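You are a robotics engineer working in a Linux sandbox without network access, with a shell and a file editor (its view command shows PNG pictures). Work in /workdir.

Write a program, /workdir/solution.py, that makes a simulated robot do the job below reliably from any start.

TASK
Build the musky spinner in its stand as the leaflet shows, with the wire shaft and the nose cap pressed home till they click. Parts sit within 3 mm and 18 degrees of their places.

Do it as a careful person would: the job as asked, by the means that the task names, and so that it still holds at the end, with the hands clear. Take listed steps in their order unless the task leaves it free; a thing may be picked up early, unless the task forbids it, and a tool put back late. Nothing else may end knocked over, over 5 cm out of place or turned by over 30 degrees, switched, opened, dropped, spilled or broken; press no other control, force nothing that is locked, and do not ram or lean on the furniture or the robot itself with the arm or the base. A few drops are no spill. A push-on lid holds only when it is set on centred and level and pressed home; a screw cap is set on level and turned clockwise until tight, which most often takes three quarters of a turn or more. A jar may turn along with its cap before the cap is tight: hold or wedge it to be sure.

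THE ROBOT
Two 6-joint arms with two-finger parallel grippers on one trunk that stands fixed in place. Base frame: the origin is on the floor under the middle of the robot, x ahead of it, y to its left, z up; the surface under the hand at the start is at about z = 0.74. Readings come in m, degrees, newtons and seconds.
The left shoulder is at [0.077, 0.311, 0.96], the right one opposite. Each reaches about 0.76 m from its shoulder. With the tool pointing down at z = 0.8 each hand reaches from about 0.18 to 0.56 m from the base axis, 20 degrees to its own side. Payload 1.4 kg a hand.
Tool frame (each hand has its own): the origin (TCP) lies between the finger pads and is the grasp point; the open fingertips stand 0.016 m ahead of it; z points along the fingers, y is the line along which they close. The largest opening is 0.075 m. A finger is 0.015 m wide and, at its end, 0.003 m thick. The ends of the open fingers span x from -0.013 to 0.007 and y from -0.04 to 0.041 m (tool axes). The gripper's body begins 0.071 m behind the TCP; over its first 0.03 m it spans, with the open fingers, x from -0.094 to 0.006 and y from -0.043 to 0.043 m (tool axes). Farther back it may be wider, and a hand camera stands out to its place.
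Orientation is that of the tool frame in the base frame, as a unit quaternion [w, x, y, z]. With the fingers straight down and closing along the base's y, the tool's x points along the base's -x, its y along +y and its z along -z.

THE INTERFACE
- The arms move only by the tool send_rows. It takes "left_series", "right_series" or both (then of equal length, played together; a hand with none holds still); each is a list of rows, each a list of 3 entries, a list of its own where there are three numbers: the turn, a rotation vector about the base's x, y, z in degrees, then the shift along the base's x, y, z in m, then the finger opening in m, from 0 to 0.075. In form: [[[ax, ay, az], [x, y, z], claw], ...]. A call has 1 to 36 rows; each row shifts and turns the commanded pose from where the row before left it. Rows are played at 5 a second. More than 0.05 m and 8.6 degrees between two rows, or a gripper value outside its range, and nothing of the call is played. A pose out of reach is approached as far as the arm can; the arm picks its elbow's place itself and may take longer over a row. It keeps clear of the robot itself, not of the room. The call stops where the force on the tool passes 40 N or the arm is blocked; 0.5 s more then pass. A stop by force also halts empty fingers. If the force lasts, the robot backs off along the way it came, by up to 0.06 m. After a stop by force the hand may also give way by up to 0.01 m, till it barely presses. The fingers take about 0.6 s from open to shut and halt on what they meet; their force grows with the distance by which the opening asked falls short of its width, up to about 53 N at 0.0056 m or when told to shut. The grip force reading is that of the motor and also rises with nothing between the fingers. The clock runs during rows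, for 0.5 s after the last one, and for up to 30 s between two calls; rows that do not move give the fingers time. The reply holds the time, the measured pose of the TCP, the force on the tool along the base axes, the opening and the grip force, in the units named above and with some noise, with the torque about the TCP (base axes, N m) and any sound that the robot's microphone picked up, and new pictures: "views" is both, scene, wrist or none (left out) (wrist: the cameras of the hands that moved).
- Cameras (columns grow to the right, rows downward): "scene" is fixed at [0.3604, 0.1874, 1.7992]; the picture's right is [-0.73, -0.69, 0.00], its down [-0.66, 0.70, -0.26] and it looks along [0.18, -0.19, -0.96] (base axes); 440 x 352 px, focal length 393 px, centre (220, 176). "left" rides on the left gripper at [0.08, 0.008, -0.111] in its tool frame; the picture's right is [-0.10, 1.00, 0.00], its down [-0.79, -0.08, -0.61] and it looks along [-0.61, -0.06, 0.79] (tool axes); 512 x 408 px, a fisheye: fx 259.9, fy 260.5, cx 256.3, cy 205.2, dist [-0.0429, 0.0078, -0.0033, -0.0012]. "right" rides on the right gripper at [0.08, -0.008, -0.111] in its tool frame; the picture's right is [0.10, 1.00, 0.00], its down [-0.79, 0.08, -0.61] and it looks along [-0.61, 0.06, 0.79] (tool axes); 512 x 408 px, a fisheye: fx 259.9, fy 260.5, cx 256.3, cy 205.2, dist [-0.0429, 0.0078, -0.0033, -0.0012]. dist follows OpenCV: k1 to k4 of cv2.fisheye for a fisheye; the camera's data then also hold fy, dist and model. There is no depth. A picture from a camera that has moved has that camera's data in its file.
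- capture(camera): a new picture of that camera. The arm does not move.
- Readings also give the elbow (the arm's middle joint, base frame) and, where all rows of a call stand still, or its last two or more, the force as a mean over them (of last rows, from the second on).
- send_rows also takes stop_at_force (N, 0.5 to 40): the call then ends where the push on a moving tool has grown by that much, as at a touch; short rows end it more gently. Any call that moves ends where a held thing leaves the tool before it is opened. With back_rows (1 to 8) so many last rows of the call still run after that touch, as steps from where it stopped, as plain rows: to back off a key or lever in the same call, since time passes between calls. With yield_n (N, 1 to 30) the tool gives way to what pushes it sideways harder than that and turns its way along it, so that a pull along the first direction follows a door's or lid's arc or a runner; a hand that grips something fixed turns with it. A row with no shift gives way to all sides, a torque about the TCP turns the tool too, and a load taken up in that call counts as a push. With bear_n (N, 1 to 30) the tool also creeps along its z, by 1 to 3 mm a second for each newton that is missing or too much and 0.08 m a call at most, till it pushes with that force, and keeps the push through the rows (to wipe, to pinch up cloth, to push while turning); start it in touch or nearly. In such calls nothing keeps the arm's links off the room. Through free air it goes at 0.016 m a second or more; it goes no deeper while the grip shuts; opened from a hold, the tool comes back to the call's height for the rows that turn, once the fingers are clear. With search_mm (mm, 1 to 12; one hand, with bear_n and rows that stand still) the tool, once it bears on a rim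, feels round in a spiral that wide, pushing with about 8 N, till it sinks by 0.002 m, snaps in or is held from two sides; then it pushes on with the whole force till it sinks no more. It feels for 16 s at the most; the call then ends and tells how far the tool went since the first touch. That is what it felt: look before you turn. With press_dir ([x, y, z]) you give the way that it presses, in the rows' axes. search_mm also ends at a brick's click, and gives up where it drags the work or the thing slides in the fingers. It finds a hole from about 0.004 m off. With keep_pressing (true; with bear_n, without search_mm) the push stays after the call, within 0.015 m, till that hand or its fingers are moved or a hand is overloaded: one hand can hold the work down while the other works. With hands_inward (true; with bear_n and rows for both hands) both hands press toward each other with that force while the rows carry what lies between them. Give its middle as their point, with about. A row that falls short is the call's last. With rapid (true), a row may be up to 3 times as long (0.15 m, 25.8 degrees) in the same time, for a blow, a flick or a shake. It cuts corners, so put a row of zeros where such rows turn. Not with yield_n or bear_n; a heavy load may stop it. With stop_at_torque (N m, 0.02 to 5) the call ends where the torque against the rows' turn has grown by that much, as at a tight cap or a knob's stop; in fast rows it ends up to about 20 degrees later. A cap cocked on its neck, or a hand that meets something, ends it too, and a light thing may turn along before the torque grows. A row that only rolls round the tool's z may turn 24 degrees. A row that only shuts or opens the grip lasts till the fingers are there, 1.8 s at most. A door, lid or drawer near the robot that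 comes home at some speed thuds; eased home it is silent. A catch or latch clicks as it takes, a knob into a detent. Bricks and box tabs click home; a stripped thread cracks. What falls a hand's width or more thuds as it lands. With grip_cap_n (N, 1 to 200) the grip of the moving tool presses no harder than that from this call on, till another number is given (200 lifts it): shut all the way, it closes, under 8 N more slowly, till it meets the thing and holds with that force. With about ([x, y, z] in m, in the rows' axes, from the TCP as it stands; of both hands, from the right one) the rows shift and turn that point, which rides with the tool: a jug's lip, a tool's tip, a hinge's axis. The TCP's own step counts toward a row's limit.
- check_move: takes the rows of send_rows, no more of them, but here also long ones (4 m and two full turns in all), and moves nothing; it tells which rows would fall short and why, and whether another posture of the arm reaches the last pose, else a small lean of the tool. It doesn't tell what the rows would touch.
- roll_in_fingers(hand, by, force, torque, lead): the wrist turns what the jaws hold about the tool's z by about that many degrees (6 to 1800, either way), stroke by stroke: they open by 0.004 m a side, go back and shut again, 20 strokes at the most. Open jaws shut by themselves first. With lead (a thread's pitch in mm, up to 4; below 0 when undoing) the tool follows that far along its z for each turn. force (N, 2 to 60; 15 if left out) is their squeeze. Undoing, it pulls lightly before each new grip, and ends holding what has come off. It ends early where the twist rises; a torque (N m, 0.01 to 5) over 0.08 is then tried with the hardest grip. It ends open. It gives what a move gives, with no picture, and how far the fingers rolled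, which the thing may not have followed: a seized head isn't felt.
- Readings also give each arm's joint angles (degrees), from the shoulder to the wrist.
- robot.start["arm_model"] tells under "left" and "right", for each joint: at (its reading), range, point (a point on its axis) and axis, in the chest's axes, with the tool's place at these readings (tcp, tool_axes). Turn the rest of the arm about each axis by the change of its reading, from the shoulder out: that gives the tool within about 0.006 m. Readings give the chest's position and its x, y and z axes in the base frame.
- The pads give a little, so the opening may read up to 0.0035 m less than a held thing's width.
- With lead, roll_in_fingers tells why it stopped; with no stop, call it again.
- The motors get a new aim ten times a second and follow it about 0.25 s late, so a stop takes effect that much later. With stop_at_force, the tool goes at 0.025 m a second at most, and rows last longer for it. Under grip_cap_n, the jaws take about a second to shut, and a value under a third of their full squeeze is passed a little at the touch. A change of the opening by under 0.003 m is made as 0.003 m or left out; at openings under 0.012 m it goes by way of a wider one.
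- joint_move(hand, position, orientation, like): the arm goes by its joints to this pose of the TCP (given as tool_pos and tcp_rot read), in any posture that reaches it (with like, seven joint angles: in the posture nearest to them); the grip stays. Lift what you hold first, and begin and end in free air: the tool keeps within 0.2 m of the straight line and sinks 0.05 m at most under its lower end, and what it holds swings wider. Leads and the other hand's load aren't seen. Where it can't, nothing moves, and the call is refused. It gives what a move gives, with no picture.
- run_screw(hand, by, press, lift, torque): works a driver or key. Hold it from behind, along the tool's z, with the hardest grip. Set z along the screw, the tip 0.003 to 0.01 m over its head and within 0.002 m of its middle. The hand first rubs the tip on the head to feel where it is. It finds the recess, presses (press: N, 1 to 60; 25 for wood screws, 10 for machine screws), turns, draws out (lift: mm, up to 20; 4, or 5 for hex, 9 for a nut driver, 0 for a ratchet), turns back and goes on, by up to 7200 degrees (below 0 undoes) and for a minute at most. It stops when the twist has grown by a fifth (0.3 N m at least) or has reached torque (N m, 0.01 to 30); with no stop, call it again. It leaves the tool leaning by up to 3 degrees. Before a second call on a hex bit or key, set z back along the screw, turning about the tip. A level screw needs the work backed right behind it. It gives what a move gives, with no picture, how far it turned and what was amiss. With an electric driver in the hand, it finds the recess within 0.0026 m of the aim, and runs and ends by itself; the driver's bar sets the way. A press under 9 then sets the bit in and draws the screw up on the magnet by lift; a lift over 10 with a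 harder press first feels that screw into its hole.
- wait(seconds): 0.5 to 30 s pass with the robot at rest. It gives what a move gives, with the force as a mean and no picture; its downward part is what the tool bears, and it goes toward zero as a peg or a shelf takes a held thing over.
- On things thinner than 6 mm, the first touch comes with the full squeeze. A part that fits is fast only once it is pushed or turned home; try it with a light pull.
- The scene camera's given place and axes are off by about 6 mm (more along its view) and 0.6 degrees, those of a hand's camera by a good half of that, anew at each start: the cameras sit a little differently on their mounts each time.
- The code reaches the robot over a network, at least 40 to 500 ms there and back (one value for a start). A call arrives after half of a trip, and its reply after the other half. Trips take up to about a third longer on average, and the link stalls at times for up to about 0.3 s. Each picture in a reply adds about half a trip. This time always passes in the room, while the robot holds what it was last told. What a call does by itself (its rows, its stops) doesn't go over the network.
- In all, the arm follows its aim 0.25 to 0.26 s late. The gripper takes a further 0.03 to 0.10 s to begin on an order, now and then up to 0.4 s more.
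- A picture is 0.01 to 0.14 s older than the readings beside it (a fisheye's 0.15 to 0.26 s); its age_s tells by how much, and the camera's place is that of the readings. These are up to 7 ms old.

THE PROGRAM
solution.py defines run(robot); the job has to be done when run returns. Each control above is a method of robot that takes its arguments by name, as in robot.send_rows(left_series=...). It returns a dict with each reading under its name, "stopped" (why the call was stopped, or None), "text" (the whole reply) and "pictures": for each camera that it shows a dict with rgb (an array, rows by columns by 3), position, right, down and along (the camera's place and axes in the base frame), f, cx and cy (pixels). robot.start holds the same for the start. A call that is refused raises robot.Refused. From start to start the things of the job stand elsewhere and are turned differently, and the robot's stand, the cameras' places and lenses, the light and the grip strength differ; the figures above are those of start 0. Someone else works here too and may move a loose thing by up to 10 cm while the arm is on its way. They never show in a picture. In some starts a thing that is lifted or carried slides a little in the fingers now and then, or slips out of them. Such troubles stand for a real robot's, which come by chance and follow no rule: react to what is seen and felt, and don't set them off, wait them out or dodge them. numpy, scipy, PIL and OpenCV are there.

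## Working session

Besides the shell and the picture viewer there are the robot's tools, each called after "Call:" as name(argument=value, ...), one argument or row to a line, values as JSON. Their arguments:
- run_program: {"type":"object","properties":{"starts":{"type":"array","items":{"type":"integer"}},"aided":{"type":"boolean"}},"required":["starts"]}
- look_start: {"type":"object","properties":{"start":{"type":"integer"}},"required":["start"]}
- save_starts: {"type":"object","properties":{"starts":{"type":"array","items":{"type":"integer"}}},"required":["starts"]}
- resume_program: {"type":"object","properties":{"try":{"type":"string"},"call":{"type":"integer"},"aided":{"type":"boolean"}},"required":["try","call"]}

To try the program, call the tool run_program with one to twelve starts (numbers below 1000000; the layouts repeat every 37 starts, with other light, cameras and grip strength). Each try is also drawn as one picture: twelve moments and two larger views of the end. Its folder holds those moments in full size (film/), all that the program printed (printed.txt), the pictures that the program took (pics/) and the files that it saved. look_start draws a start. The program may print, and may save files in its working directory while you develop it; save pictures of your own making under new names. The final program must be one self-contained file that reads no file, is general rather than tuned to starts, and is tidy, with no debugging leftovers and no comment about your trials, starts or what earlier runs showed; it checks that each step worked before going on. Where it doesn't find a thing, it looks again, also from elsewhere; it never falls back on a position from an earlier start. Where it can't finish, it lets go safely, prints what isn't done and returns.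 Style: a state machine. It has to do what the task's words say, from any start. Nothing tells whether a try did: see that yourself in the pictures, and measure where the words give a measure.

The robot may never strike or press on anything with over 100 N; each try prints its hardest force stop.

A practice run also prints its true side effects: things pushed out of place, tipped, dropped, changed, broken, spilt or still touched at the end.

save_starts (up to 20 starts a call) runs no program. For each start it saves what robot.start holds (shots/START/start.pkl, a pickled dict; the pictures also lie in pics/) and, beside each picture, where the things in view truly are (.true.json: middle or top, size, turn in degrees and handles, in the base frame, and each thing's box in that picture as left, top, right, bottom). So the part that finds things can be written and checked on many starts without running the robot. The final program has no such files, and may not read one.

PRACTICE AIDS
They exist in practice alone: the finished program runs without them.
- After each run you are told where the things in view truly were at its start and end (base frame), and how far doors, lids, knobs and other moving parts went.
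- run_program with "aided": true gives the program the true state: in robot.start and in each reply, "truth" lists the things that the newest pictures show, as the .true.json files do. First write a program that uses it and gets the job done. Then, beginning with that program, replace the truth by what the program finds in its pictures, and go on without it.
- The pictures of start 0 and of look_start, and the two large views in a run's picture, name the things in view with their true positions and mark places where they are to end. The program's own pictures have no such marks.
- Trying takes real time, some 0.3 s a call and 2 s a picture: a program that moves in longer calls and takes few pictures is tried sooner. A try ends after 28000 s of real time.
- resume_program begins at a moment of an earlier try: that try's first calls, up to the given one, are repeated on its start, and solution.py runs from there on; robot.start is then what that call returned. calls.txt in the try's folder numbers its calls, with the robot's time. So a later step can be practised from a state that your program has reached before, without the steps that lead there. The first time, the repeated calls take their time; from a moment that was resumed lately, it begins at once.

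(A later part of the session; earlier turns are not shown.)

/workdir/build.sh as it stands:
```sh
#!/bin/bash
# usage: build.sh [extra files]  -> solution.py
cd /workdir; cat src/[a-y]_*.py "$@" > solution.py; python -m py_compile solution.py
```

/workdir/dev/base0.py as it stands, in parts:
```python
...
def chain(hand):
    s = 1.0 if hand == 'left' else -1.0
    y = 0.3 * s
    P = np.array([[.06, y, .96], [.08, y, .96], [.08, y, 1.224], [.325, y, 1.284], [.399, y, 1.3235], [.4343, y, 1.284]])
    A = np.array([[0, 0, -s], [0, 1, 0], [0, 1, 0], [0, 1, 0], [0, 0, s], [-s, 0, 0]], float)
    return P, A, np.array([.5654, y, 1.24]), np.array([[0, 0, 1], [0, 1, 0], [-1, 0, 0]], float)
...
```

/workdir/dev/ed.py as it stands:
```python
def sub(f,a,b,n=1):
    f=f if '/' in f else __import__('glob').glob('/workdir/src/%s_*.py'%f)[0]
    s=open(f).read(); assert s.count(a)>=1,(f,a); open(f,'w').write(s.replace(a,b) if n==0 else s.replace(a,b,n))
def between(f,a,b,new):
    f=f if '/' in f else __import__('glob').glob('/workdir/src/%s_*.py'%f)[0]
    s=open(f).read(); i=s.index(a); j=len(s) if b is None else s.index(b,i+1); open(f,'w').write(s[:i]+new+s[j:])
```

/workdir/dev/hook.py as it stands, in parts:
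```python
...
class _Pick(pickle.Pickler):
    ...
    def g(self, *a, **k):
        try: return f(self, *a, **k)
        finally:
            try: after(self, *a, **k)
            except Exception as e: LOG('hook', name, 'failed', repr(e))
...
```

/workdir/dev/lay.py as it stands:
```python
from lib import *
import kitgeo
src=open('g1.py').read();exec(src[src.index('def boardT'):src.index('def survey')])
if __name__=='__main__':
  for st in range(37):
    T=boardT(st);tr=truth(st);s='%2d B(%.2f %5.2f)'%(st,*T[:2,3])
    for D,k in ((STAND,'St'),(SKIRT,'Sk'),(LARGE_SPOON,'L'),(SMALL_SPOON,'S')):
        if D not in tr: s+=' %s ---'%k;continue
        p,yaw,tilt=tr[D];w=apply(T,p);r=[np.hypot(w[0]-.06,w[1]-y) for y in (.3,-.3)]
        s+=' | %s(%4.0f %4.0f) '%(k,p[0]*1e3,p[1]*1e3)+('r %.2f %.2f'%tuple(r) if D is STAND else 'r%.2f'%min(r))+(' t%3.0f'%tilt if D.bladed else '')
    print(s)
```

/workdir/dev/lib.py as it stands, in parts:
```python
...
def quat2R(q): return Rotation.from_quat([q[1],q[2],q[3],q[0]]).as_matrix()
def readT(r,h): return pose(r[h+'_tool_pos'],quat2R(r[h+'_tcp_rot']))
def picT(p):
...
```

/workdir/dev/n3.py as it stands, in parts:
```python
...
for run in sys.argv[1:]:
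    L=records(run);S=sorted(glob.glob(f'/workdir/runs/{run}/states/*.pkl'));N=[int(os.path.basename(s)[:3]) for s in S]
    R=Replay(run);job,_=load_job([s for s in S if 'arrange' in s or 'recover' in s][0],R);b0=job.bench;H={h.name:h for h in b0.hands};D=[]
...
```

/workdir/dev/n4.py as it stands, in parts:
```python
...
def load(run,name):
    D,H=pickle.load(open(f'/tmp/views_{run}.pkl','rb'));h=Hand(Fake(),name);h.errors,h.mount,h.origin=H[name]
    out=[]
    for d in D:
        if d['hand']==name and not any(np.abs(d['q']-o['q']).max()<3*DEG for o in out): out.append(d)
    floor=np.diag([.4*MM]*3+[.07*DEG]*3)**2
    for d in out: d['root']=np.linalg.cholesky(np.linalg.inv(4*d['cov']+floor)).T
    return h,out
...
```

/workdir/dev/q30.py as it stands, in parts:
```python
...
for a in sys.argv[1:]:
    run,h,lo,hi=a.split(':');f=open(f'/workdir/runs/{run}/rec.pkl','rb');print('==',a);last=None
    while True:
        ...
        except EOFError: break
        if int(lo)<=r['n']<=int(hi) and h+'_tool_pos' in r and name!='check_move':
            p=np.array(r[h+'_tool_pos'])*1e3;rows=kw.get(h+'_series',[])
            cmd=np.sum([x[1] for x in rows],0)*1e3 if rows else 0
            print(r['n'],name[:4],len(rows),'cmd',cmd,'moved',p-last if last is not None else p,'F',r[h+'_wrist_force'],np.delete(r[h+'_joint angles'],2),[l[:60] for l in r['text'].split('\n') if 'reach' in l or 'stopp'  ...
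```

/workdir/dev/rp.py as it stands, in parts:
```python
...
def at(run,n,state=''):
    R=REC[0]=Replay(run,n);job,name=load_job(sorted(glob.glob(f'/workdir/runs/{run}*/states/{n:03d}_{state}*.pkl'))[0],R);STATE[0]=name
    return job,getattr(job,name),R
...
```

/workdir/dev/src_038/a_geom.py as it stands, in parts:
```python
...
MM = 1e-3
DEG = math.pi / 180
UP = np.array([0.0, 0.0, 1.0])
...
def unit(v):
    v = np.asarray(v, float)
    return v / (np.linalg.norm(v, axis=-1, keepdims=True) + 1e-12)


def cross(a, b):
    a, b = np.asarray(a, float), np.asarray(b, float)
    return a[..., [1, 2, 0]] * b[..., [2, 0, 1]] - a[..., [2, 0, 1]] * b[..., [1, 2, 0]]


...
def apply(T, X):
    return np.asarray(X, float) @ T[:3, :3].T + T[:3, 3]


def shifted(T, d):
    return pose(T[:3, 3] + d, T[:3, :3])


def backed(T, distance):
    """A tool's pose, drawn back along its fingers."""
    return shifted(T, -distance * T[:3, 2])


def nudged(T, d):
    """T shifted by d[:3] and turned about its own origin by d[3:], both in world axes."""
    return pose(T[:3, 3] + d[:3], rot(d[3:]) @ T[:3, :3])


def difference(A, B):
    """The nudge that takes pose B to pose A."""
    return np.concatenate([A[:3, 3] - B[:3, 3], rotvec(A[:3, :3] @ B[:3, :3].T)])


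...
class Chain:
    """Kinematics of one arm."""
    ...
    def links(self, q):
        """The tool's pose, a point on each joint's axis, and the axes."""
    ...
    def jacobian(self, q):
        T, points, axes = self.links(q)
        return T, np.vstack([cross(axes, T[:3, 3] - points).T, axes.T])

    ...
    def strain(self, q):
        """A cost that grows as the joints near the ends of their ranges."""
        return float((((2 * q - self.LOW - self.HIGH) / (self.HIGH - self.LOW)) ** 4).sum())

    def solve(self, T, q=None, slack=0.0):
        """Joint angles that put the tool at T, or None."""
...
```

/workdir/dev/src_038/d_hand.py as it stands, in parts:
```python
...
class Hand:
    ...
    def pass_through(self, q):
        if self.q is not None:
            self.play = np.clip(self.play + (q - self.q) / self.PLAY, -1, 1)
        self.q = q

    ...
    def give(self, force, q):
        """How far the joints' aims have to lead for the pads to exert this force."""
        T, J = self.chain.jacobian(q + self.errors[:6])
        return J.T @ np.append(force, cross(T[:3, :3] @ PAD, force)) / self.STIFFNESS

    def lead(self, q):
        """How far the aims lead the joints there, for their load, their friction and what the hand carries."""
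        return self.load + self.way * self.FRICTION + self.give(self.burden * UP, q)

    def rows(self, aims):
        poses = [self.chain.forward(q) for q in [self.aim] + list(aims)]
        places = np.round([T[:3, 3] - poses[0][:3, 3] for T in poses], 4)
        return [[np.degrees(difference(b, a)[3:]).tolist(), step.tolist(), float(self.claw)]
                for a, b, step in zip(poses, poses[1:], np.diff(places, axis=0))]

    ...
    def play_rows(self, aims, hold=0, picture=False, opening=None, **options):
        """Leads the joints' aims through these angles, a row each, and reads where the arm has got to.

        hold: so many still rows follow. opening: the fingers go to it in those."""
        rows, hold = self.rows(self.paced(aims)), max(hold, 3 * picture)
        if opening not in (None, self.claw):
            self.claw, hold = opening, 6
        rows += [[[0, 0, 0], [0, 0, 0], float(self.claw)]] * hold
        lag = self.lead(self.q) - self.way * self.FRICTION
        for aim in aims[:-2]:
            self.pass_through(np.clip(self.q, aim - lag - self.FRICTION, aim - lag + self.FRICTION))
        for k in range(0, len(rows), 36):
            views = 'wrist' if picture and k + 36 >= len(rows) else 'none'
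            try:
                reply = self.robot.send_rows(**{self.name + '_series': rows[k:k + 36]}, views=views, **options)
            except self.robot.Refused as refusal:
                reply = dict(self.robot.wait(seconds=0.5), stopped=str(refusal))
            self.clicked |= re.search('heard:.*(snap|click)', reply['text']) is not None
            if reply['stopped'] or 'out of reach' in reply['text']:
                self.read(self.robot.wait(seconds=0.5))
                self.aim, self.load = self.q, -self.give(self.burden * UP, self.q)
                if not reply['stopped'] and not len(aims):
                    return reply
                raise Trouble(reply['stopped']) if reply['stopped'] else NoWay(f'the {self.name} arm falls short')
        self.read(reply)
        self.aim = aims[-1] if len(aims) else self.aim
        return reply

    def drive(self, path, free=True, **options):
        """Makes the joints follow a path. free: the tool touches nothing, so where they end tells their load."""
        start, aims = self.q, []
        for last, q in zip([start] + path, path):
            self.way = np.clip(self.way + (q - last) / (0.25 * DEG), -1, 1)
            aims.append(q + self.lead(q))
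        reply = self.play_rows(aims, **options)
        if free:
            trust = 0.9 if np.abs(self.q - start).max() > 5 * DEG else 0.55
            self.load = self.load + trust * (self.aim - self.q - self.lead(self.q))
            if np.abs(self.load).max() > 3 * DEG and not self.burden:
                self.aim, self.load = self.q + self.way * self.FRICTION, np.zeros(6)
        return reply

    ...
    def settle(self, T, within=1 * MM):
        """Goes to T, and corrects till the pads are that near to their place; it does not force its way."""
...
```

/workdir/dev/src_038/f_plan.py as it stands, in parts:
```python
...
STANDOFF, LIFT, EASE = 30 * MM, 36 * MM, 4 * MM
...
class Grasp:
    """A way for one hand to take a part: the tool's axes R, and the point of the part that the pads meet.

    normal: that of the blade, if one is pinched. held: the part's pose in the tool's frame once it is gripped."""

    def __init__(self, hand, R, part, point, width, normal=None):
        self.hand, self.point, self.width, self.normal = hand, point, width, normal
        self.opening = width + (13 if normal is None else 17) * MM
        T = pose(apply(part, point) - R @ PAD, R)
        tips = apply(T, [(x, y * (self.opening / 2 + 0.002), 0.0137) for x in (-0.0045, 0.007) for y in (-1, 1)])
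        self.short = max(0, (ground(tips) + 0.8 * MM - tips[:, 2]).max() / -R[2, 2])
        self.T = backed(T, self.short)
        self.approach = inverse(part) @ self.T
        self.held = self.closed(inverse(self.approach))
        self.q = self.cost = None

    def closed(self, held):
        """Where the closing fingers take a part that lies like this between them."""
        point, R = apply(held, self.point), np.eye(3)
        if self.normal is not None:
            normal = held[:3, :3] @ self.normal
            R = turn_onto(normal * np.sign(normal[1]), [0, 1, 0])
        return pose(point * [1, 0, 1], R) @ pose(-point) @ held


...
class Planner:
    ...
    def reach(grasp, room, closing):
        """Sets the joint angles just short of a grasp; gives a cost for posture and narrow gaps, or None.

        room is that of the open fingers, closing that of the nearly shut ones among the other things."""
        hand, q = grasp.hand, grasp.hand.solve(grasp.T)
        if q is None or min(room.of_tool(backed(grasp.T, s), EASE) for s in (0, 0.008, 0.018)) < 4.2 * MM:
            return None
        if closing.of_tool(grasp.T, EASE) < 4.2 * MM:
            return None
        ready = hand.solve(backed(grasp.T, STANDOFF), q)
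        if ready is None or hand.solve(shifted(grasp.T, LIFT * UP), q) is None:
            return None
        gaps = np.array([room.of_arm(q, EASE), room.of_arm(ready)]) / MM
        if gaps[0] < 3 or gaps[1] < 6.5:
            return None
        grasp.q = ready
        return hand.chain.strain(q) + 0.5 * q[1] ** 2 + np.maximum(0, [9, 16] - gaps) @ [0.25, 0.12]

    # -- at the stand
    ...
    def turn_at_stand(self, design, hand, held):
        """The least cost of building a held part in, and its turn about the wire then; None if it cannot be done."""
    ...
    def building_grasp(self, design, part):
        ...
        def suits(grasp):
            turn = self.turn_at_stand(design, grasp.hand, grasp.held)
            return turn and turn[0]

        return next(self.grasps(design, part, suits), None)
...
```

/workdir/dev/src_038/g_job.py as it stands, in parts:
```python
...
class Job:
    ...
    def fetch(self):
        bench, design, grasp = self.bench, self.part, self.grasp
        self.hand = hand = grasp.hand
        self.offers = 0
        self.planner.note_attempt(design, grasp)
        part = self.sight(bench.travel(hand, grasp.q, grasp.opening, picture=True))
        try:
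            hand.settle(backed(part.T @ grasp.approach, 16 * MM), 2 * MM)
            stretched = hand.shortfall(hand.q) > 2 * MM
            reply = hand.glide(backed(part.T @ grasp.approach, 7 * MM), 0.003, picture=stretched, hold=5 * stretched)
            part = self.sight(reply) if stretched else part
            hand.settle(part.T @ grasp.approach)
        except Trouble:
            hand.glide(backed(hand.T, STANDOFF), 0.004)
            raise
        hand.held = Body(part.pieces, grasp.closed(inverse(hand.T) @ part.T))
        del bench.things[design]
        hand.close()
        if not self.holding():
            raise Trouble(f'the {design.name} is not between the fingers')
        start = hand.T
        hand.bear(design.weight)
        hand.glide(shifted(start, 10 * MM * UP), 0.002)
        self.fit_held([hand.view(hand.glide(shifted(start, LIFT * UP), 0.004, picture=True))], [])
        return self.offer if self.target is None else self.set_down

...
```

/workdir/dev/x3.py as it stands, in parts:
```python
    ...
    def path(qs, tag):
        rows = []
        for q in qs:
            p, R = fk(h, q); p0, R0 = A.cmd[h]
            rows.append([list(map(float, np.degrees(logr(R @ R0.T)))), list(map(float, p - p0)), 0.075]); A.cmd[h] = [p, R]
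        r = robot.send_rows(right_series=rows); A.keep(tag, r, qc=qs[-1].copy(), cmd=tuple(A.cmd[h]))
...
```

```bash
cd /workdir/dev && cat > q31.py <<'EOF'
from lib import *
import re
rowsout=[]
for run in sorted(glob.glob('/workdir/runs/03[89]_start*')):
    f=open(run+'/rec.pkl','rb');H={}
    states=sorted((int(os.path.basename(p)[:3]),os.path.basename(p)[4:-4]) for p in glob.glob(run+'/states/*.pkl'))
    while True:
        try: name,kw,r=pickle.load(f)
        except EOFError: break
        if name=='check_move': continue
        st=[s for n,s in states if n<r['n']];st=st[-1] if st else ''
        for h,side in (('left',1),('right',-1)):
            if h+'_tool_pos' not in r: continue
            q=np.radians(np.delete(r[h+'_joint angles'],2));ch=Chain(side)
            T=readT(r,h)
            T0,J=ch.jacobian(q);w=np.repeat([5.,.7],3)
            q=q+np.linalg.lstsq(np.vstack([J*w[:,None],np.eye(6)]),np.append(difference(T,T0)*w,np.zeros(6)),rcond=None)[0]
            if name=='start' or (name=='send_rows' and h+'_series' in kw and (r['stopped'] or 'out of reach' in r['text'])) or (name=='wait' and H[h].get('bad')):
                H[h]=dict(T=T,aim=q,q=q,way=np.zeros(6),bad=name=='send_rows');continue
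            if name!='send_rows' or h+'_series' not in kw: continue
            s=H[h];aim=s['aim'];rows=kw[h+'_series'];ok=True;a0=aim
            for t,d,c in rows:
                s['T']=nudged(s['T'],np.r_[d,np.radians(t)])
                if np.any(d) or np.any(t):
                    a=ch.solve(s['T'],aim,slack=.3)
                    if a is None: ok=False;continue
                    aim=a
            hold=0
            for t,d,c in rows[::-1]:
                if np.any(d) or np.any(t): break
                hold+=1
            Tq,pts,ax=ch.links(q);m=np.array([1.5,1.,.45,.4,.6]);cen=np.vstack([(pts[1:5]+pts[2:])/2,apply(Tq,[-.04,0,-.09])]);out=cross(ax[1],UP)
            tq=[9.81*m[j-1:]@((cen[j-1:]-pts[j])@out) for j in (1,2,3)]
            if ok: rowsout.append((run[-7:],r['n'],st,side,len(rows),hold,q,aim-q,aim-a0,q-s['q'],np.array(tq)))
            s['aim']=aim;s['q']=q
pickle.dump(rowsout,open('/tmp/lag.pkl','wb'));print(len(rowsout))
EOF
python q31.py; cat > q32.py <<'EOF'
import pickle,numpy as np
np.set_printoptions(precision=2,suppress=True,linewidth=200)
R=pickle.load(open('/tmp/lag.pkl','rb'));D=57.3
for run,lo,hi in (('start62',123,131),('start62',141,146),('start16',480,487),('start63',571,576),('start66',311,318)):
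    for r in R:
        if r[0]==run and lo<=r[1]<=hi: print(run,r[1],r[4],r[5],'lag',r[7][:4]*D,'daim',r[8][:4]*D,'dq',r[9][:4]*D,'tq',r[10])
EOF
python q32.py
```

```text
9810
start62 123 5 0 lag [ 0.28  0.4  -0.32  0.29] daim [ 0.66  3.16 -4.49  1.04] dq [ 0.7   3.04 -4.65  0.43] tq [13.08  5.75  1.3 ]
start62 124 2 0 lag [ 0.17  0.43 -0.19  0.15] daim [-0.02  0.07  0.12  0.18] dq [ 0.09  0.05 -0.01  0.32] tq [13.08  5.74  1.29]
start62 125 1 0 lag [ 0.06  0.49 -0.14  0.31] daim [-0.1   0.05  0.11  0.01] dq [ 0.   -0.01  0.07 -0.14] tq [13.08  5.74  1.29]
start62 126 4 0 lag [-0.08  0.18  0.    0.42] daim [-0.15  2.64 -4.11  1.53] dq [-0.    2.95 -4.26  1.42] tq [13.31  5.78  1.29]
start62 127 2 0 lag [-0.2   0.27 -0.22  0.28] daim [-0.17  1.96 -3.23  1.37] dq [-0.05  1.87 -3.01  1.51] tq [13.45  5.81  1.29]
start62 128 1 0 lag [-0.22  0.04  0.52 -0.41] daim [-0.14 -0.07 -0.04 -0.08] dq [-0.12  0.16 -0.77  0.61] tq [13.48  5.83  1.29]
start62 129 1 0 lag [-0.29 -0.22  0.14 -0.07] daim [-0.16 -0.3   0.67 -0.61] dq [-0.09 -0.04  1.04 -0.95] tq [13.44  5.8   1.29]
start62 130 3 2 lag [-0.13  0.05 -0.17  0.16] daim [ 0.26  0.29 -0.32  0.22] dq [ 0.1   0.02 -0.01 -0.01] tq [13.44  5.8   1.29]
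start62 131 8 0 lag [ 0.03 -0.81  0.9  -0.65] daim [ 0.23 -8.59 13.08 -4.69] dq [ 0.07 -7.73 12.02 -3.88] tq [12.8   5.65  1.28]
start62 141 6 0 lag [ 0.14  0.7  -1.11  0.93] daim [ 1.18  3.43 -5.14  1.52] dq [ 1.08  3.   -4.3   0.49] tq [13.52  5.82  1.19]
start62 142 9 5 lag [ 0.14  0.73 -0.99  1.09] daim [ 0.5   3.   -4.92  1.93] dq [ 0.5   2.98 -5.04  1.77] tq [13.72  5.87  1.19]
start62 143 3 0 lag [ 0.18  0.2   0.52 -0.28] daim [ 0.38  2.49 -3.95  1.67] dq [ 0.35  3.02 -5.46  3.04] tq [13.89  5.91  1.19]
start62 144 1 0 lag [ 0.24 -0.82  1.06 -0.65] daim [ 0.05 -1.01  1.76 -1.55] dq [-0.01  0.01  1.22 -1.18] tq [13.86  5.89  1.19]
start62 145 3 2 lag [ 0.02  0.12  0.24 -0.21] daim [-0.27  1.07 -1.62  1.05] dq [-0.05  0.14 -0.8   0.61] tq [13.88  5.9   1.19]
start62 146 8 0 lag [-0.3  -0.45 -0.01  0.04] daim [-1.61 -9.26 14.   -4.49] dq [-1.29 -8.69 14.25 -4.75] tq [13.32  5.77  1.17]
start16 480 6 0 lag [ 0.01  0.51 -0.45  0.29] daim [-0.72  4.85 -8.56  3.61] dq [-0.42  4.81 -8.01  2.88] tq [13.81  5.82  1.24]
start16 481 2 0 lag [-0.04  0.47 -0.53  0.6 ] daim [-0.36  0.05 -0.28  0.41] dq [-0.31  0.08 -0.2   0.1 ] tq [13.82  5.83  1.24]
start16 482 8 5 lag [-0.17  0.16  0.54 -0.49] daim [-0.29  3.48 -6.13  2.72] dq [-0.16  3.79 -7.2   3.81] tq [14.02  5.9   1.24]
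start16 483 3 0 lag [-0.1  -0.21  1.2  -1.08] daim [-0.48  2.24 -2.92 -0.28] dq [-0.55  2.61 -3.58  0.3 ] tq [14.12  5.93  1.25]
start16 484 1 0 lag [ 0.   -0.79  1.5  -1.02] daim [ 0.05 -0.68  0.77 -0.47] dq [-0.05 -0.11  0.47 -0.52] tq [14.11  5.93  1.25]
start16 485 1 0 lag [ 0.07 -0.14 -0.86  0.44] daim [ 0.1  -0.23  0.17 -0.01] dq [ 0.03 -0.88  2.53 -1.47] tq [14.05  5.89  1.25]
start16 486 3 2 lag [-0.04  0.11  0.   -0.17] daim [-0.08  0.27  0.57 -0.23] dq [ 0.03  0.03 -0.3   0.38] tq [14.06  5.89  1.25]
start16 487 8 0 lag [ 0.26 -0.45  0.2  -0.22] daim [  1.01 -10.8   17.95  -7.07] dq [  0.72 -10.24  17.75  -7.02] tq [13.46  5.68  1.24]
start63 571 5 0 lag [ 0.07  0.65 -0.58 -0.07] daim [-0.04  3.3  -3.66  0.09] dq [ 0.03  3.21 -3.32  0.17] tq [12.56  5.41  0.85]
start63 572 9 5 lag [-0.19  0.33  0.07 -0.24] daim [-0.64  1.78 -1.71 -0.32] dq [-0.38  2.1  -2.36 -0.15] tq [12.73  5.42  0.86]
start63 573 3 0 lag [-0.16 -0.21  0.9  -0.82] daim [-0.88 -0.24  2.1  -3.21] dq [-0.91  0.3   1.27 -2.63] tq [12.72  5.4   0.88]
start63 574 1 0 lag [-0.05 -0.65  0.44 -0.51] daim [-0.01 -0.57  0.44 -0.37] dq [-0.12 -0.13  0.91 -0.68] tq [12.69  5.37  0.88]
start63 575 3 2 lag [ 0.04  0.07 -0.4   0.47] daim [ 0.08  0.73 -0.61  0.68] dq [-0.01  0.01  0.22 -0.3 ] tq [12.68  5.37  0.88]
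start63 576 8 0 lag [ 0.17 -0.73  0.16  0.53] daim [ 1.42 -6.07  6.04  0.54] dq [ 1.29 -5.28  5.48  0.48] tq [12.28  5.35  0.87]
start66 311 6 0 lag [ 0.16  0.5   0.06 -0.16] daim [ 1.04  1.75  0.28 -2.9 ] dq [ 1.06  1.33  0.41 -3.02] tq [12.76  5.38  0.61]
start66 312 2 0 lag [ 0.17  0.1   0.36 -0.37] daim [-0.02  0.2  -0.2   0.39] dq [-0.03  0.6  -0.5   0.6 ] tq [12.78  5.36  0.6 ]
start66 313 8 5 lag [ 0.1  -0.37  1.34 -1.36] daim [ 0.02  1.3  -0.63 -0.97] dq [ 0.1   1.77 -1.61  0.01] tq [12.88  5.36  0.59]
start66 314 3 0 lag [-0.27  0.57 -0.71  0.57] daim [-0.81  3.55 -6.06  4.4 ] dq [-0.44  2.61 -4.01  2.47] tq [13.03  5.35  0.57]
start66 315 1 0 lag [-0.09 -0.12  0.56 -0.32] daim [-0.36  0.42 -0.93  0.72] dq [-0.55  1.11 -2.19  1.61] tq [13.09  5.35  0.56]
start66 316 1 0 lag [-0.07 -0.55  0.39 -0.33] daim [ 0.09 -0.52  0.54 -0.3 ] dq [ 0.08 -0.09  0.71 -0.29] tq [13.07  5.34  0.55]
start66 317 3 2 lag [-0.01 -0.4   0.72 -0.39] daim [ 0.13  0.22  0.41 -0.16] dq [ 0.07  0.06  0.07 -0.1 ] tq [13.07  5.33  0.55]
start66 318 8 0 lag [-0.05 -0.29 -0.11  0.12] daim [-0.23 -4.61  2.28  2.43] dq [-0.19 -4.73  3.11  1.92] tq [12.81  5.34  0.54]
```

```bash
cd /workdir/dev && cat > q33.py <<'EOF'
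from lib import *
R=pickle.load(open('/tmp/lag.pkl','rb'));D=57.3
S=[r for r in R if r[2] in('fetch','align','release','lower') and r[4]<=12 and abs(r[9][1])>.5/D and abs(r[9][2])>.5/D and np.abs(r[7]).max()<3/D]
print(len(S))
for lo,hi in ((0,6),(6,8),(8,9.5),(9.5,11),(11,12),(12,13),(13,15)):
    out=[]
    for sg in (1,-1):
        v=[]
        for r in S:
            if lo<=r[10][0]<hi and np.sign(r[9][1])==sg:
                T,J=Chain(r[3]).jacobian(r[6]);U,s,V=np.linalg.svd(J[:3,1:4][:,:]*1);
                n=np.linalg.solve(J,np.r_[unit(T[:3,3]-Chain(r[3]).points[1]),0,0,0])
                k=n[1]/n[2] if r[6][2]<75/D else 0
                v.append((r[7][1]-k*(r[7][2]-np.sign(r[9][2])*.14/D))*D)
        out.append((len(v),np.median(v) if v else 0,np.std(v) if v else 0))
    print(lo,hi,['%d %.2f sd %.2f'%o for o in out],'fric %.2f'%((out[0][1]-out[1][1])/2))
# small reversals: how far J2 follows
print('reversals')
prev={}
for lo,hi in ((0,9.5),(9.5,12),(12,15)):
    v=[]
    prev={}
    for r in R:
        p=prev.get((r[0],r[3]));prev[r[0],r[3]]=r
        if p and r[2] in('fetch','align') and r[4]<=6 and p[4]<=12 and lo<=r[10][0]<hi and p[9][1]>.5/D and r[8][1]<-.2/D and r[8][1]>-2/D: v.append((r[8][1]*D,r[9][1]*D))
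    v=np.array(v)
    for a,b in ((.2,.5),(.5,.8),(.8,1.2),(1.2,2)):
        w=v[(-v[:,0]>a)&(-v[:,0]<=b)];print(lo,hi,a,b,len(w),np.median(w,0) if len(w) else '')
EOF
python q33.py
```

```text
2198
0 6 ['386 0.21 sd 0.20', '178 -0.37 sd 0.27'] fric 0.29
6 8 ['464 0.28 sd 0.21', '193 -0.41 sd 0.20'] fric 0.35
8 9.5 ['387 0.34 sd 0.15', '58 -0.48 sd 0.19'] fric 0.41
9.5 11 ['132 0.39 sd 0.16', '45 -0.59 sd 0.17'] fric 0.49
11 12 ['98 0.37 sd 0.17', '53 -0.60 sd 0.25'] fric 0.49
12 13 ['107 0.37 sd 0.16', '62 -0.55 sd 0.36'] fric 0.46
13 15 ['26 0.31 sd 0.10', '9 -0.53 sd 0.13'] fric 0.42
reversals
0 9.5 0.2 0.5 62 [-0.34 -0.03]
0 9.5 0.5 0.8 15 [-0.54 -0.09]
0 9.5 0.8 1.2 5 [-0.81 -0.14]
0 9.5 1.2 2 0 
9.5 12 0.2 0.5 18 [-0.32 -0.03]
9.5 12 0.5 0.8 6 [-0.64 -0.09]
9.5 12 0.8 1.2 2 [-0.83 -0.14]
9.5 12 1.2 2 0 
12 15 0.2 0.5 13 [-0.28 -0.02]
12 15 0.5 0.8 6 [-0.65 -0.1 ]
12 15 0.8 1.2 6 [-0.97 -0.28]
12 15 1.2 2 2 [-1.81 -1.03]
```

```bash
cd /workdir/dev && cat rp.py | head -40; cat > q34.py <<'EOF'
from lib import *
R=pickle.load(open('/tmp/lag.pkl','rb'));D=57.3
S=[r for r in R if r[2] in('fetch','align','release','lower') and r[4]<=12 and abs(r[9][1])>.5/D and abs(r[9][2])>.5/D and np.abs(r[7]).max()<3/D]
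for lo,hi in ((-60,0),(0,10),(10,20),(20,30),(30,40),(40,50),(50,60),(60,90)):
    out=[]
    for sg in (1,-1):
        v=[]
        for r in S:
            if lo<=r[6][1]*D<hi and np.sign(r[9][1])==sg:
                T,J=Chain(r[3]).jacobian(r[6])
                n=np.linalg.solve(J,np.r_[unit(T[:3,3]-Chain(r[3]).points[1]),0,0,0])
                k=n[1]/n[2] if r[6][2]<75/D else 0
                v.append((r[7][1]-k*(r[7][2]-np.sign(r[9][2])*.14/D))*D)
        out.append((len(v),np.median(v) if v else 0,np.std(v) if v else 0))
    print(lo,hi,['%d %.2f sd %.2f'%o for o in out],'fric %.2f'%((out[0][1]-out[1][1])/2),'tq %.1f'%np.mean([r[10][0] for r in S if lo<=r[6][1]*D<hi]))
for st in ('align','thread','press','lower','fetch'): print(st,np.percentile([r[6][1]*D for r in R if r[2]==st],[2,25,50,75,98]))
EOF
python q34.py
```

```text
"""offline replay: from rp import *; job,state,R=at('022',100,'align')"""
import sys,glob,pickle,os
exec(compile(''.join(open(f).read() for f in sorted(glob.glob('/workdir/src/[a-y]_*.py')))+open('/workdir/dev/hook.py').read(),'sol','exec'))
def records(run):
    f=open(glob.glob(f'/workdir/runs/{run}*')[0]+'/rec.pkl','rb');out=[]
    while True:
        try: out.append(pickle.load(f))
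        except EOFError: return out
def decode(r):
    r=dict(r);r['pictures']={c:{**p,'rgb':cv2.imdecode(p['rgb'],1)} for c,p in r['pictures'].items()};return r
class Replay:
    class Refused(Exception): pass
    def __init__(s,run,n=0):
        L=records(run);s.start=decode(L[0][2]);s.L={r.get('n',i+1):(a,k,r) for i,(a,k,r) in enumerate(L[1:])};s.n=n;s.t=0
    def __getattr__(s,name):
        if name.startswith('_'): raise AttributeError(name)
        def call(**kw):
            if name=='check_move' and s.L[s.n+1][0]!=name: return {'text':''}
            s.n+=1;assert s.L[s.n][0]==name,(s.n,name,s.L[s.n][0]);return decode(s.L[s.n][2])
        return call
def at(run,n,state=''):
    R=REC[0]=Replay(run,n);job,name=load_job(sorted(glob.glob(f'/workdir/runs/{run}*/states/{n:03d}_{state}*.pkl'))[0],R);STATE[0]=name
    return job,getattr(job,name),R
def snap(*a,**k): pass
def sheet(ims,cols=3,out='/tmp/p.png'):
    h=max(i.shape[0] for i in ims);w=max(i.shape[1] for i in ims);W=np.zeros((h*-(-len(ims)//cols),w*min(cols,len(ims)),3),np.uint8)
    for k,i in enumerate(ims): W[k//cols*h:k//cols*h+i.shape[0],k%cols*w:k%cols*w+i.shape[1]]=i
    cv2.imwrite(out,W[...,::-1])
def survey_of(run,upto=32):
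    L=records(run);R=REC[0]=Replay(run);b=Bench(R);H={h.name:h for h in b.hands};views=[]
    for k,(name,kw,r) in enumerate(L[1:upto+1]):
        r=decode(r)
        if name in ('check_move','wait'): continue
        if name=='capture':
            h=H[kw['camera']];h.robot=type('C',(),{'capture':lambda s,camera:r})();h.find_mount();h.robot=R
        else:
            h=H['left' if 'left_series' in kw else 'right'];h.read(r)
            if r['pictures']: views.append(h.view(r))
    b.views=views[:12];b.find_board();b.refine_arms((6,4,3,2,1.5));b.refine_arms((3,2,1.5));b.views=views;b.refine_arms((3,2,1.5));return b
-60 0 ['283 0.20 sd 0.18', '119 -0.34 sd 0.27'] fric 0.27 tq 4.4
0 10 ['100 0.26 sd 0.22', '108 -0.40 sd 0.23'] fric 0.33 tq 6.1
10 20 ['369 0.28 sd 0.22', '83 -0.43 sd 0.19'] fric 0.36 tq 7.3
20 30 ['246 0.31 sd 0.15', '87 -0.46 sd 0.20'] fric 0.39 tq 7.5
30 40 ['269 0.34 sd 0.18', '48 -0.47 sd 0.20'] fric 0.40 tq 8.8
40 50 ['111 0.38 sd 0.16', '32 -0.59 sd 0.17'] fric 0.49 tq 10.4
50 60 ['118 0.38 sd 0.17', '54 -0.65 sd 0.16'] fric 0.52 tq 11.8
60 90 ['104 0.36 sd 0.15', '67 -0.48 sd 0.36'] fric 0.42 tq 12.6
align [-15.28  -6.32   9.56  14.53  21.52]
thread [-15.41  -6.34   8.35  14.47  20.79]
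press [-10.69  -6.34  12.37  18.2   28.32]
lower [-14.3   -4.54   8.66  15.82  25.48]
fetch [-4.88 27.69 37.07 53.81 71.86]
```

```bash
cd /workdir/dev && cat > q35.py <<'EOF'
from rp import *
for run,n in (('039_start61',325),('038_start57',499)):
    job,state,R=at(run,n,'fetch');g=job.grasp;h=g.hand
    print('plan',[None if q is None else np.degrees(q).round(1) for q in (h.solve(g.T,g.q),g.q,h.solve(shifted(g.T,LIFT*UP),g.q))],'err',np.degrees(h.errors[:6]).round(1))
    try: state()
    except Exception as e: print(repr(e),R.n,np.degrees(h.q).round(1))
EOF
python q35.py 2>&1 | grep -v "^   \["
```

```text
plan [array([19.5, 78.2, 36.2, 60.8, 62.6, 98.4]), array([18. , 75.4, 35.7, 64.9, 62.5, 96.6]), array([19.5, 75.1, 34.1, 66. , 62.6, 98.3])] err [-0.   0.3 -0.1  0.7 -0.5  0.1]
Trouble('the left arm cannot reach') 329 [16.6 73.7 34.1 69.2 62.3 95.2]
plan [array([ 4.6, 73.6, 40.9, 77.9, 81.2, 48. ]), array([ 3.9, 74.2, 33.1, 85.3, 81.3, 47.3]), array([ 4.6, 71.2, 37.6, 83.7, 81.2, 48. ])] err [-0.3  0.2 -0.4 -3.6 -2.7  4.1]
Trouble('the left arm cannot reach') 512 [ 5.5 76.9 32.6 84.5 82.1 49.2]
```

```bash
cd /workdir/dev && cat > _e.py <<'EOF'
from ed import *
sub('d', '''    def lead(self, q):
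        """How far the aims lead the joints there, for their load, their friction and what the hand carries."""
        return self.load + self.way * self.FRICTION + self.give(self.burden * UP, q)
''', '''    def friction(self, q):
        """How far the joints stay behind their aims; the shoulder's friction grows as the arm reaches out."""
        return self.FRICTION + np.radians([0, np.interp(q[1] / DEG, (28, 50), (0, 0.14)), 0, 0, 0, 0])

    def lead(self, q):
        """How far the aims lead the joints there, for their load, their friction and what the hand carries."""
        return self.load + self.way * self.friction(q) + self.give(self.burden * UP, q)
''')
sub('d', '''        lag = self.lead(self.q) - self.way * self.FRICTION
        for aim in aims[:-2]:
            self.pass_through(np.clip(self.q, aim - lag - self.FRICTION, aim - lag + self.FRICTION))
''', '''        friction = self.friction(self.q)
        lag = self.lead(self.q) - self.way * friction
        for aim in aims[:-2]:
            self.pass_through(np.clip(self.q, aim - lag - friction, aim - lag + friction))
''')
sub('d', "self.aim, self.load = self.q + self.way * self.FRICTION, np.zeros(6)", "self.aim, self.load = self.q + self.way * self.friction(self.q), np.zeros(6)")
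sub('g', "            hand.settle(part.T @ grasp.approach)\n", "            hand.settle(part.T @ grasp.approach, (1.5 if stretched else 1) * MM)\n")
sub('f', "        self.q = self.cost = None\n", "        self.q = self.cost = self.at_limit = None\n")
sub('f', '''        ready = hand.solve(backed(grasp.T, STANDOFF), q)
        if ready is None or hand.solve(shifted(grasp.T, LIFT * UP), q) is None:
            return None
''', '''        ready, lifted = (hand.solve(T, q) for T in (backed(grasp.T, STANDOFF), shifted(grasp.T, LIFT * UP)))
        if ready is None or lifted is None:
            return None
''')
sub('f', '''        grasp.q = ready
        return hand.chain.strain(q) + 0.5 * q[1] ** 2 + np.maximum(0, [9, 16] - gaps) @ [0.25, 0.12]
''', '''        grasp.q, grasp.at_limit = ready, min(q[2], ready[2], lifted[2]) < 40 * DEG
        return hand.chain.strain(q) + 0.5 * q[1] ** 2 + grasp.at_limit + np.maximum(0, [9, 16] - gaps) @ [0.25, 0.12]
''')
sub('f', '''            turn = self.turn_at_stand(design, grasp.hand, grasp.held)
            return turn and turn[0]
''', '''            turn = None if grasp.at_limit else self.turn_at_stand(design, grasp.hand, grasp.held)
            return turn and turn[0]
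''')
sub('f', '''    normal: that of the blade, if one is pinched. held: the part's pose in the tool's frame once it is gripped."""''',
'''    normal: that of the blade, if one is pinched. held: the part's pose in the tool's frame once it is gripped.
    The planner sets q, the joint angles just short of it, its cost, and whether it is at the limit of reach."""''')
EOF
python _e.py; cd ..; grep -n FRICTION src/*.py; awk 'length > 120 {print FILENAME": "FNR": "length}' src/*.py; sed -n 40,70p dev/dry.py; cd dev; (timeout 570 python dry.py "[16,17,20,24,25,29]" 1 > /tmp/d1.txt 2>&1 &); timeout 570 python dry.py "[0,1,2,3,35,36]" 1 > /tmp/d2.txt 2>&1; cut -c1-330 /tmp/d1.txt /tmp/d2.txt
```

```text
src/d_hand.py:20:    FRICTION = np.radians([.1, .24, .14, .14, .06, .05])
src/d_hand.py:137:        return self.FRICTION + np.radians([0, np.interp(q[1] / DEG, (28, 50), (0, 0.14)), 0, 0, 0, 0])
    for D,(p,yaw,tilt) in tr.items():
        t=0 if tilt<45 or not D.bladed else [a for a in D.rests if a][0]
        if topple and D is LARGE_SPOON and t==0: t=110;p=p+yawed(rng.uniform(0,6.28))@[.025,0,0]
        b.place(D,resting(D,p,yawed(rng.uniform(0,2*math.pi) if D.bladed else 0)@rot([t*DEG,0,0])))
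    job.surveyed=True;return job
if __name__=='__main__':
  a=[x for x in sys.argv[1:] if x[0]!='-'];seed=int(a[1]) if len(a)>1 else 0
  for st in eval(a[0]):
    job=setup(st,st+100*seed,(st+seed)%2);OUT[:]=[];state=job.arrange;t=time.time();n=0
    while state and n<150:
        k=len(job.setbacks);n+=1
        if state==job.fetch:
            g=job.grasp;OUT.append('%s%s%.0f%s'%(''.join(w[0] for w in job.part.name.split()),g.hand.name[0].upper(),angle_between(g.held[:3,2],-UP)/DEG,('*' if g.normal is None else '#') if job.target is not None else '')+('(%.1f)'%g.cost if g.cost>4 else ''))
        name=state.__name__
        with contextlib.redirect_stdout(io.StringIO()): state=job.advance(state)
        if len(job.setbacks)>k: OUT.append('!!%s: %s'%(name,job.setbacks[-1]));break
    print(st,'%.0fs'%(time.time()-t),'r %.2f %.2f'%tuple(h.span(job.stand.p) for h in job.bench.hands),' '.join(OUT),flush=True)
16 78s r 0.47 0.48 sR30* wsL58 F32/-12 sR57 bwL57 frbR50 bbL50 ltsR104# gbR50 ltsR125# ltsL90 wbR50 srbR50 !!choose: the small twin spoon cannot be taken
17 62s r 0.40 0.51 sL30* wsL58 F32/-37 sL57 bwR57 frbR50 bbL50 gbL50 ltsL50 wbR50 srbR50 stsL134# stsL90 ncL50 F32/3
20 66s r 0.39 0.51 sL30* wsL58 F32/-37 sL57 bwL57 frbR50 bbL50 gbR50 ltsR119# ltsR90 wbR50 srbR50 stsL90 ncL50 F32/3
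24 99s r 0.40 0.50 sL30* wsL58 F32/-36 sL57 bwR57 frbR50 bbL50 gbR50 ltsR132# ltsL112# ltsL90 wbR50 srbR50 stsL129# stsL90 ncL50 F32/4
0 68s r 0.48 0.52 wsL58 F32/-6 sL57 bwL57 frbR50 bbL50 gbR50 ltsR65#(5.1) ltsL82 wbR50 srbR50 stsL70# stsL90 ncL50 F32/4
1 54s r 0.52 0.51 wsL58 F32/-0 sL57 stsL100# bwR57 frbR50 bbL50 gbR50 ltsR50 wbR50 srbR50 stsL111# stsL90 ncL50 F32/-0
2 61s r 0.42 0.49 sL30* wsL58 F32/-25 sL57 bwR57 frbR50 bbL50 gbL50 ltsR90 wbR50 srbR50 stsL67#(4.5) stsL90 ncL50 F32/5
3 65s r 0.40 0.51 sL30* wsL58 F32/-39 sL57 bwR57 frbR50 bbL50 gbL50 ltsR50 wbR50 srbR50 stsL122# stsL90 ncL50 F32/1
35 63s r 0.47 0.50 ltsR50* sR30* wsL58 F30/-14 sL57 bwL57 frbR50 bbL50 gbR50 ltsR50 wbR50 srbR50 stsL134# stsL100(4.6) ncL50 F32/-4
36 65s r 0.47 0.50 sL30* wsL58 F32/-15 sL57 bwL57 frbR50 bbL50 gbR50 ltsR132#(8.2) ltsL90 wbR50 srbR50 stsR74 ncL50 F32/-5
```

```bash
cd /workdir && ./build.sh dev/hook.py
```

```text
(no output)
```

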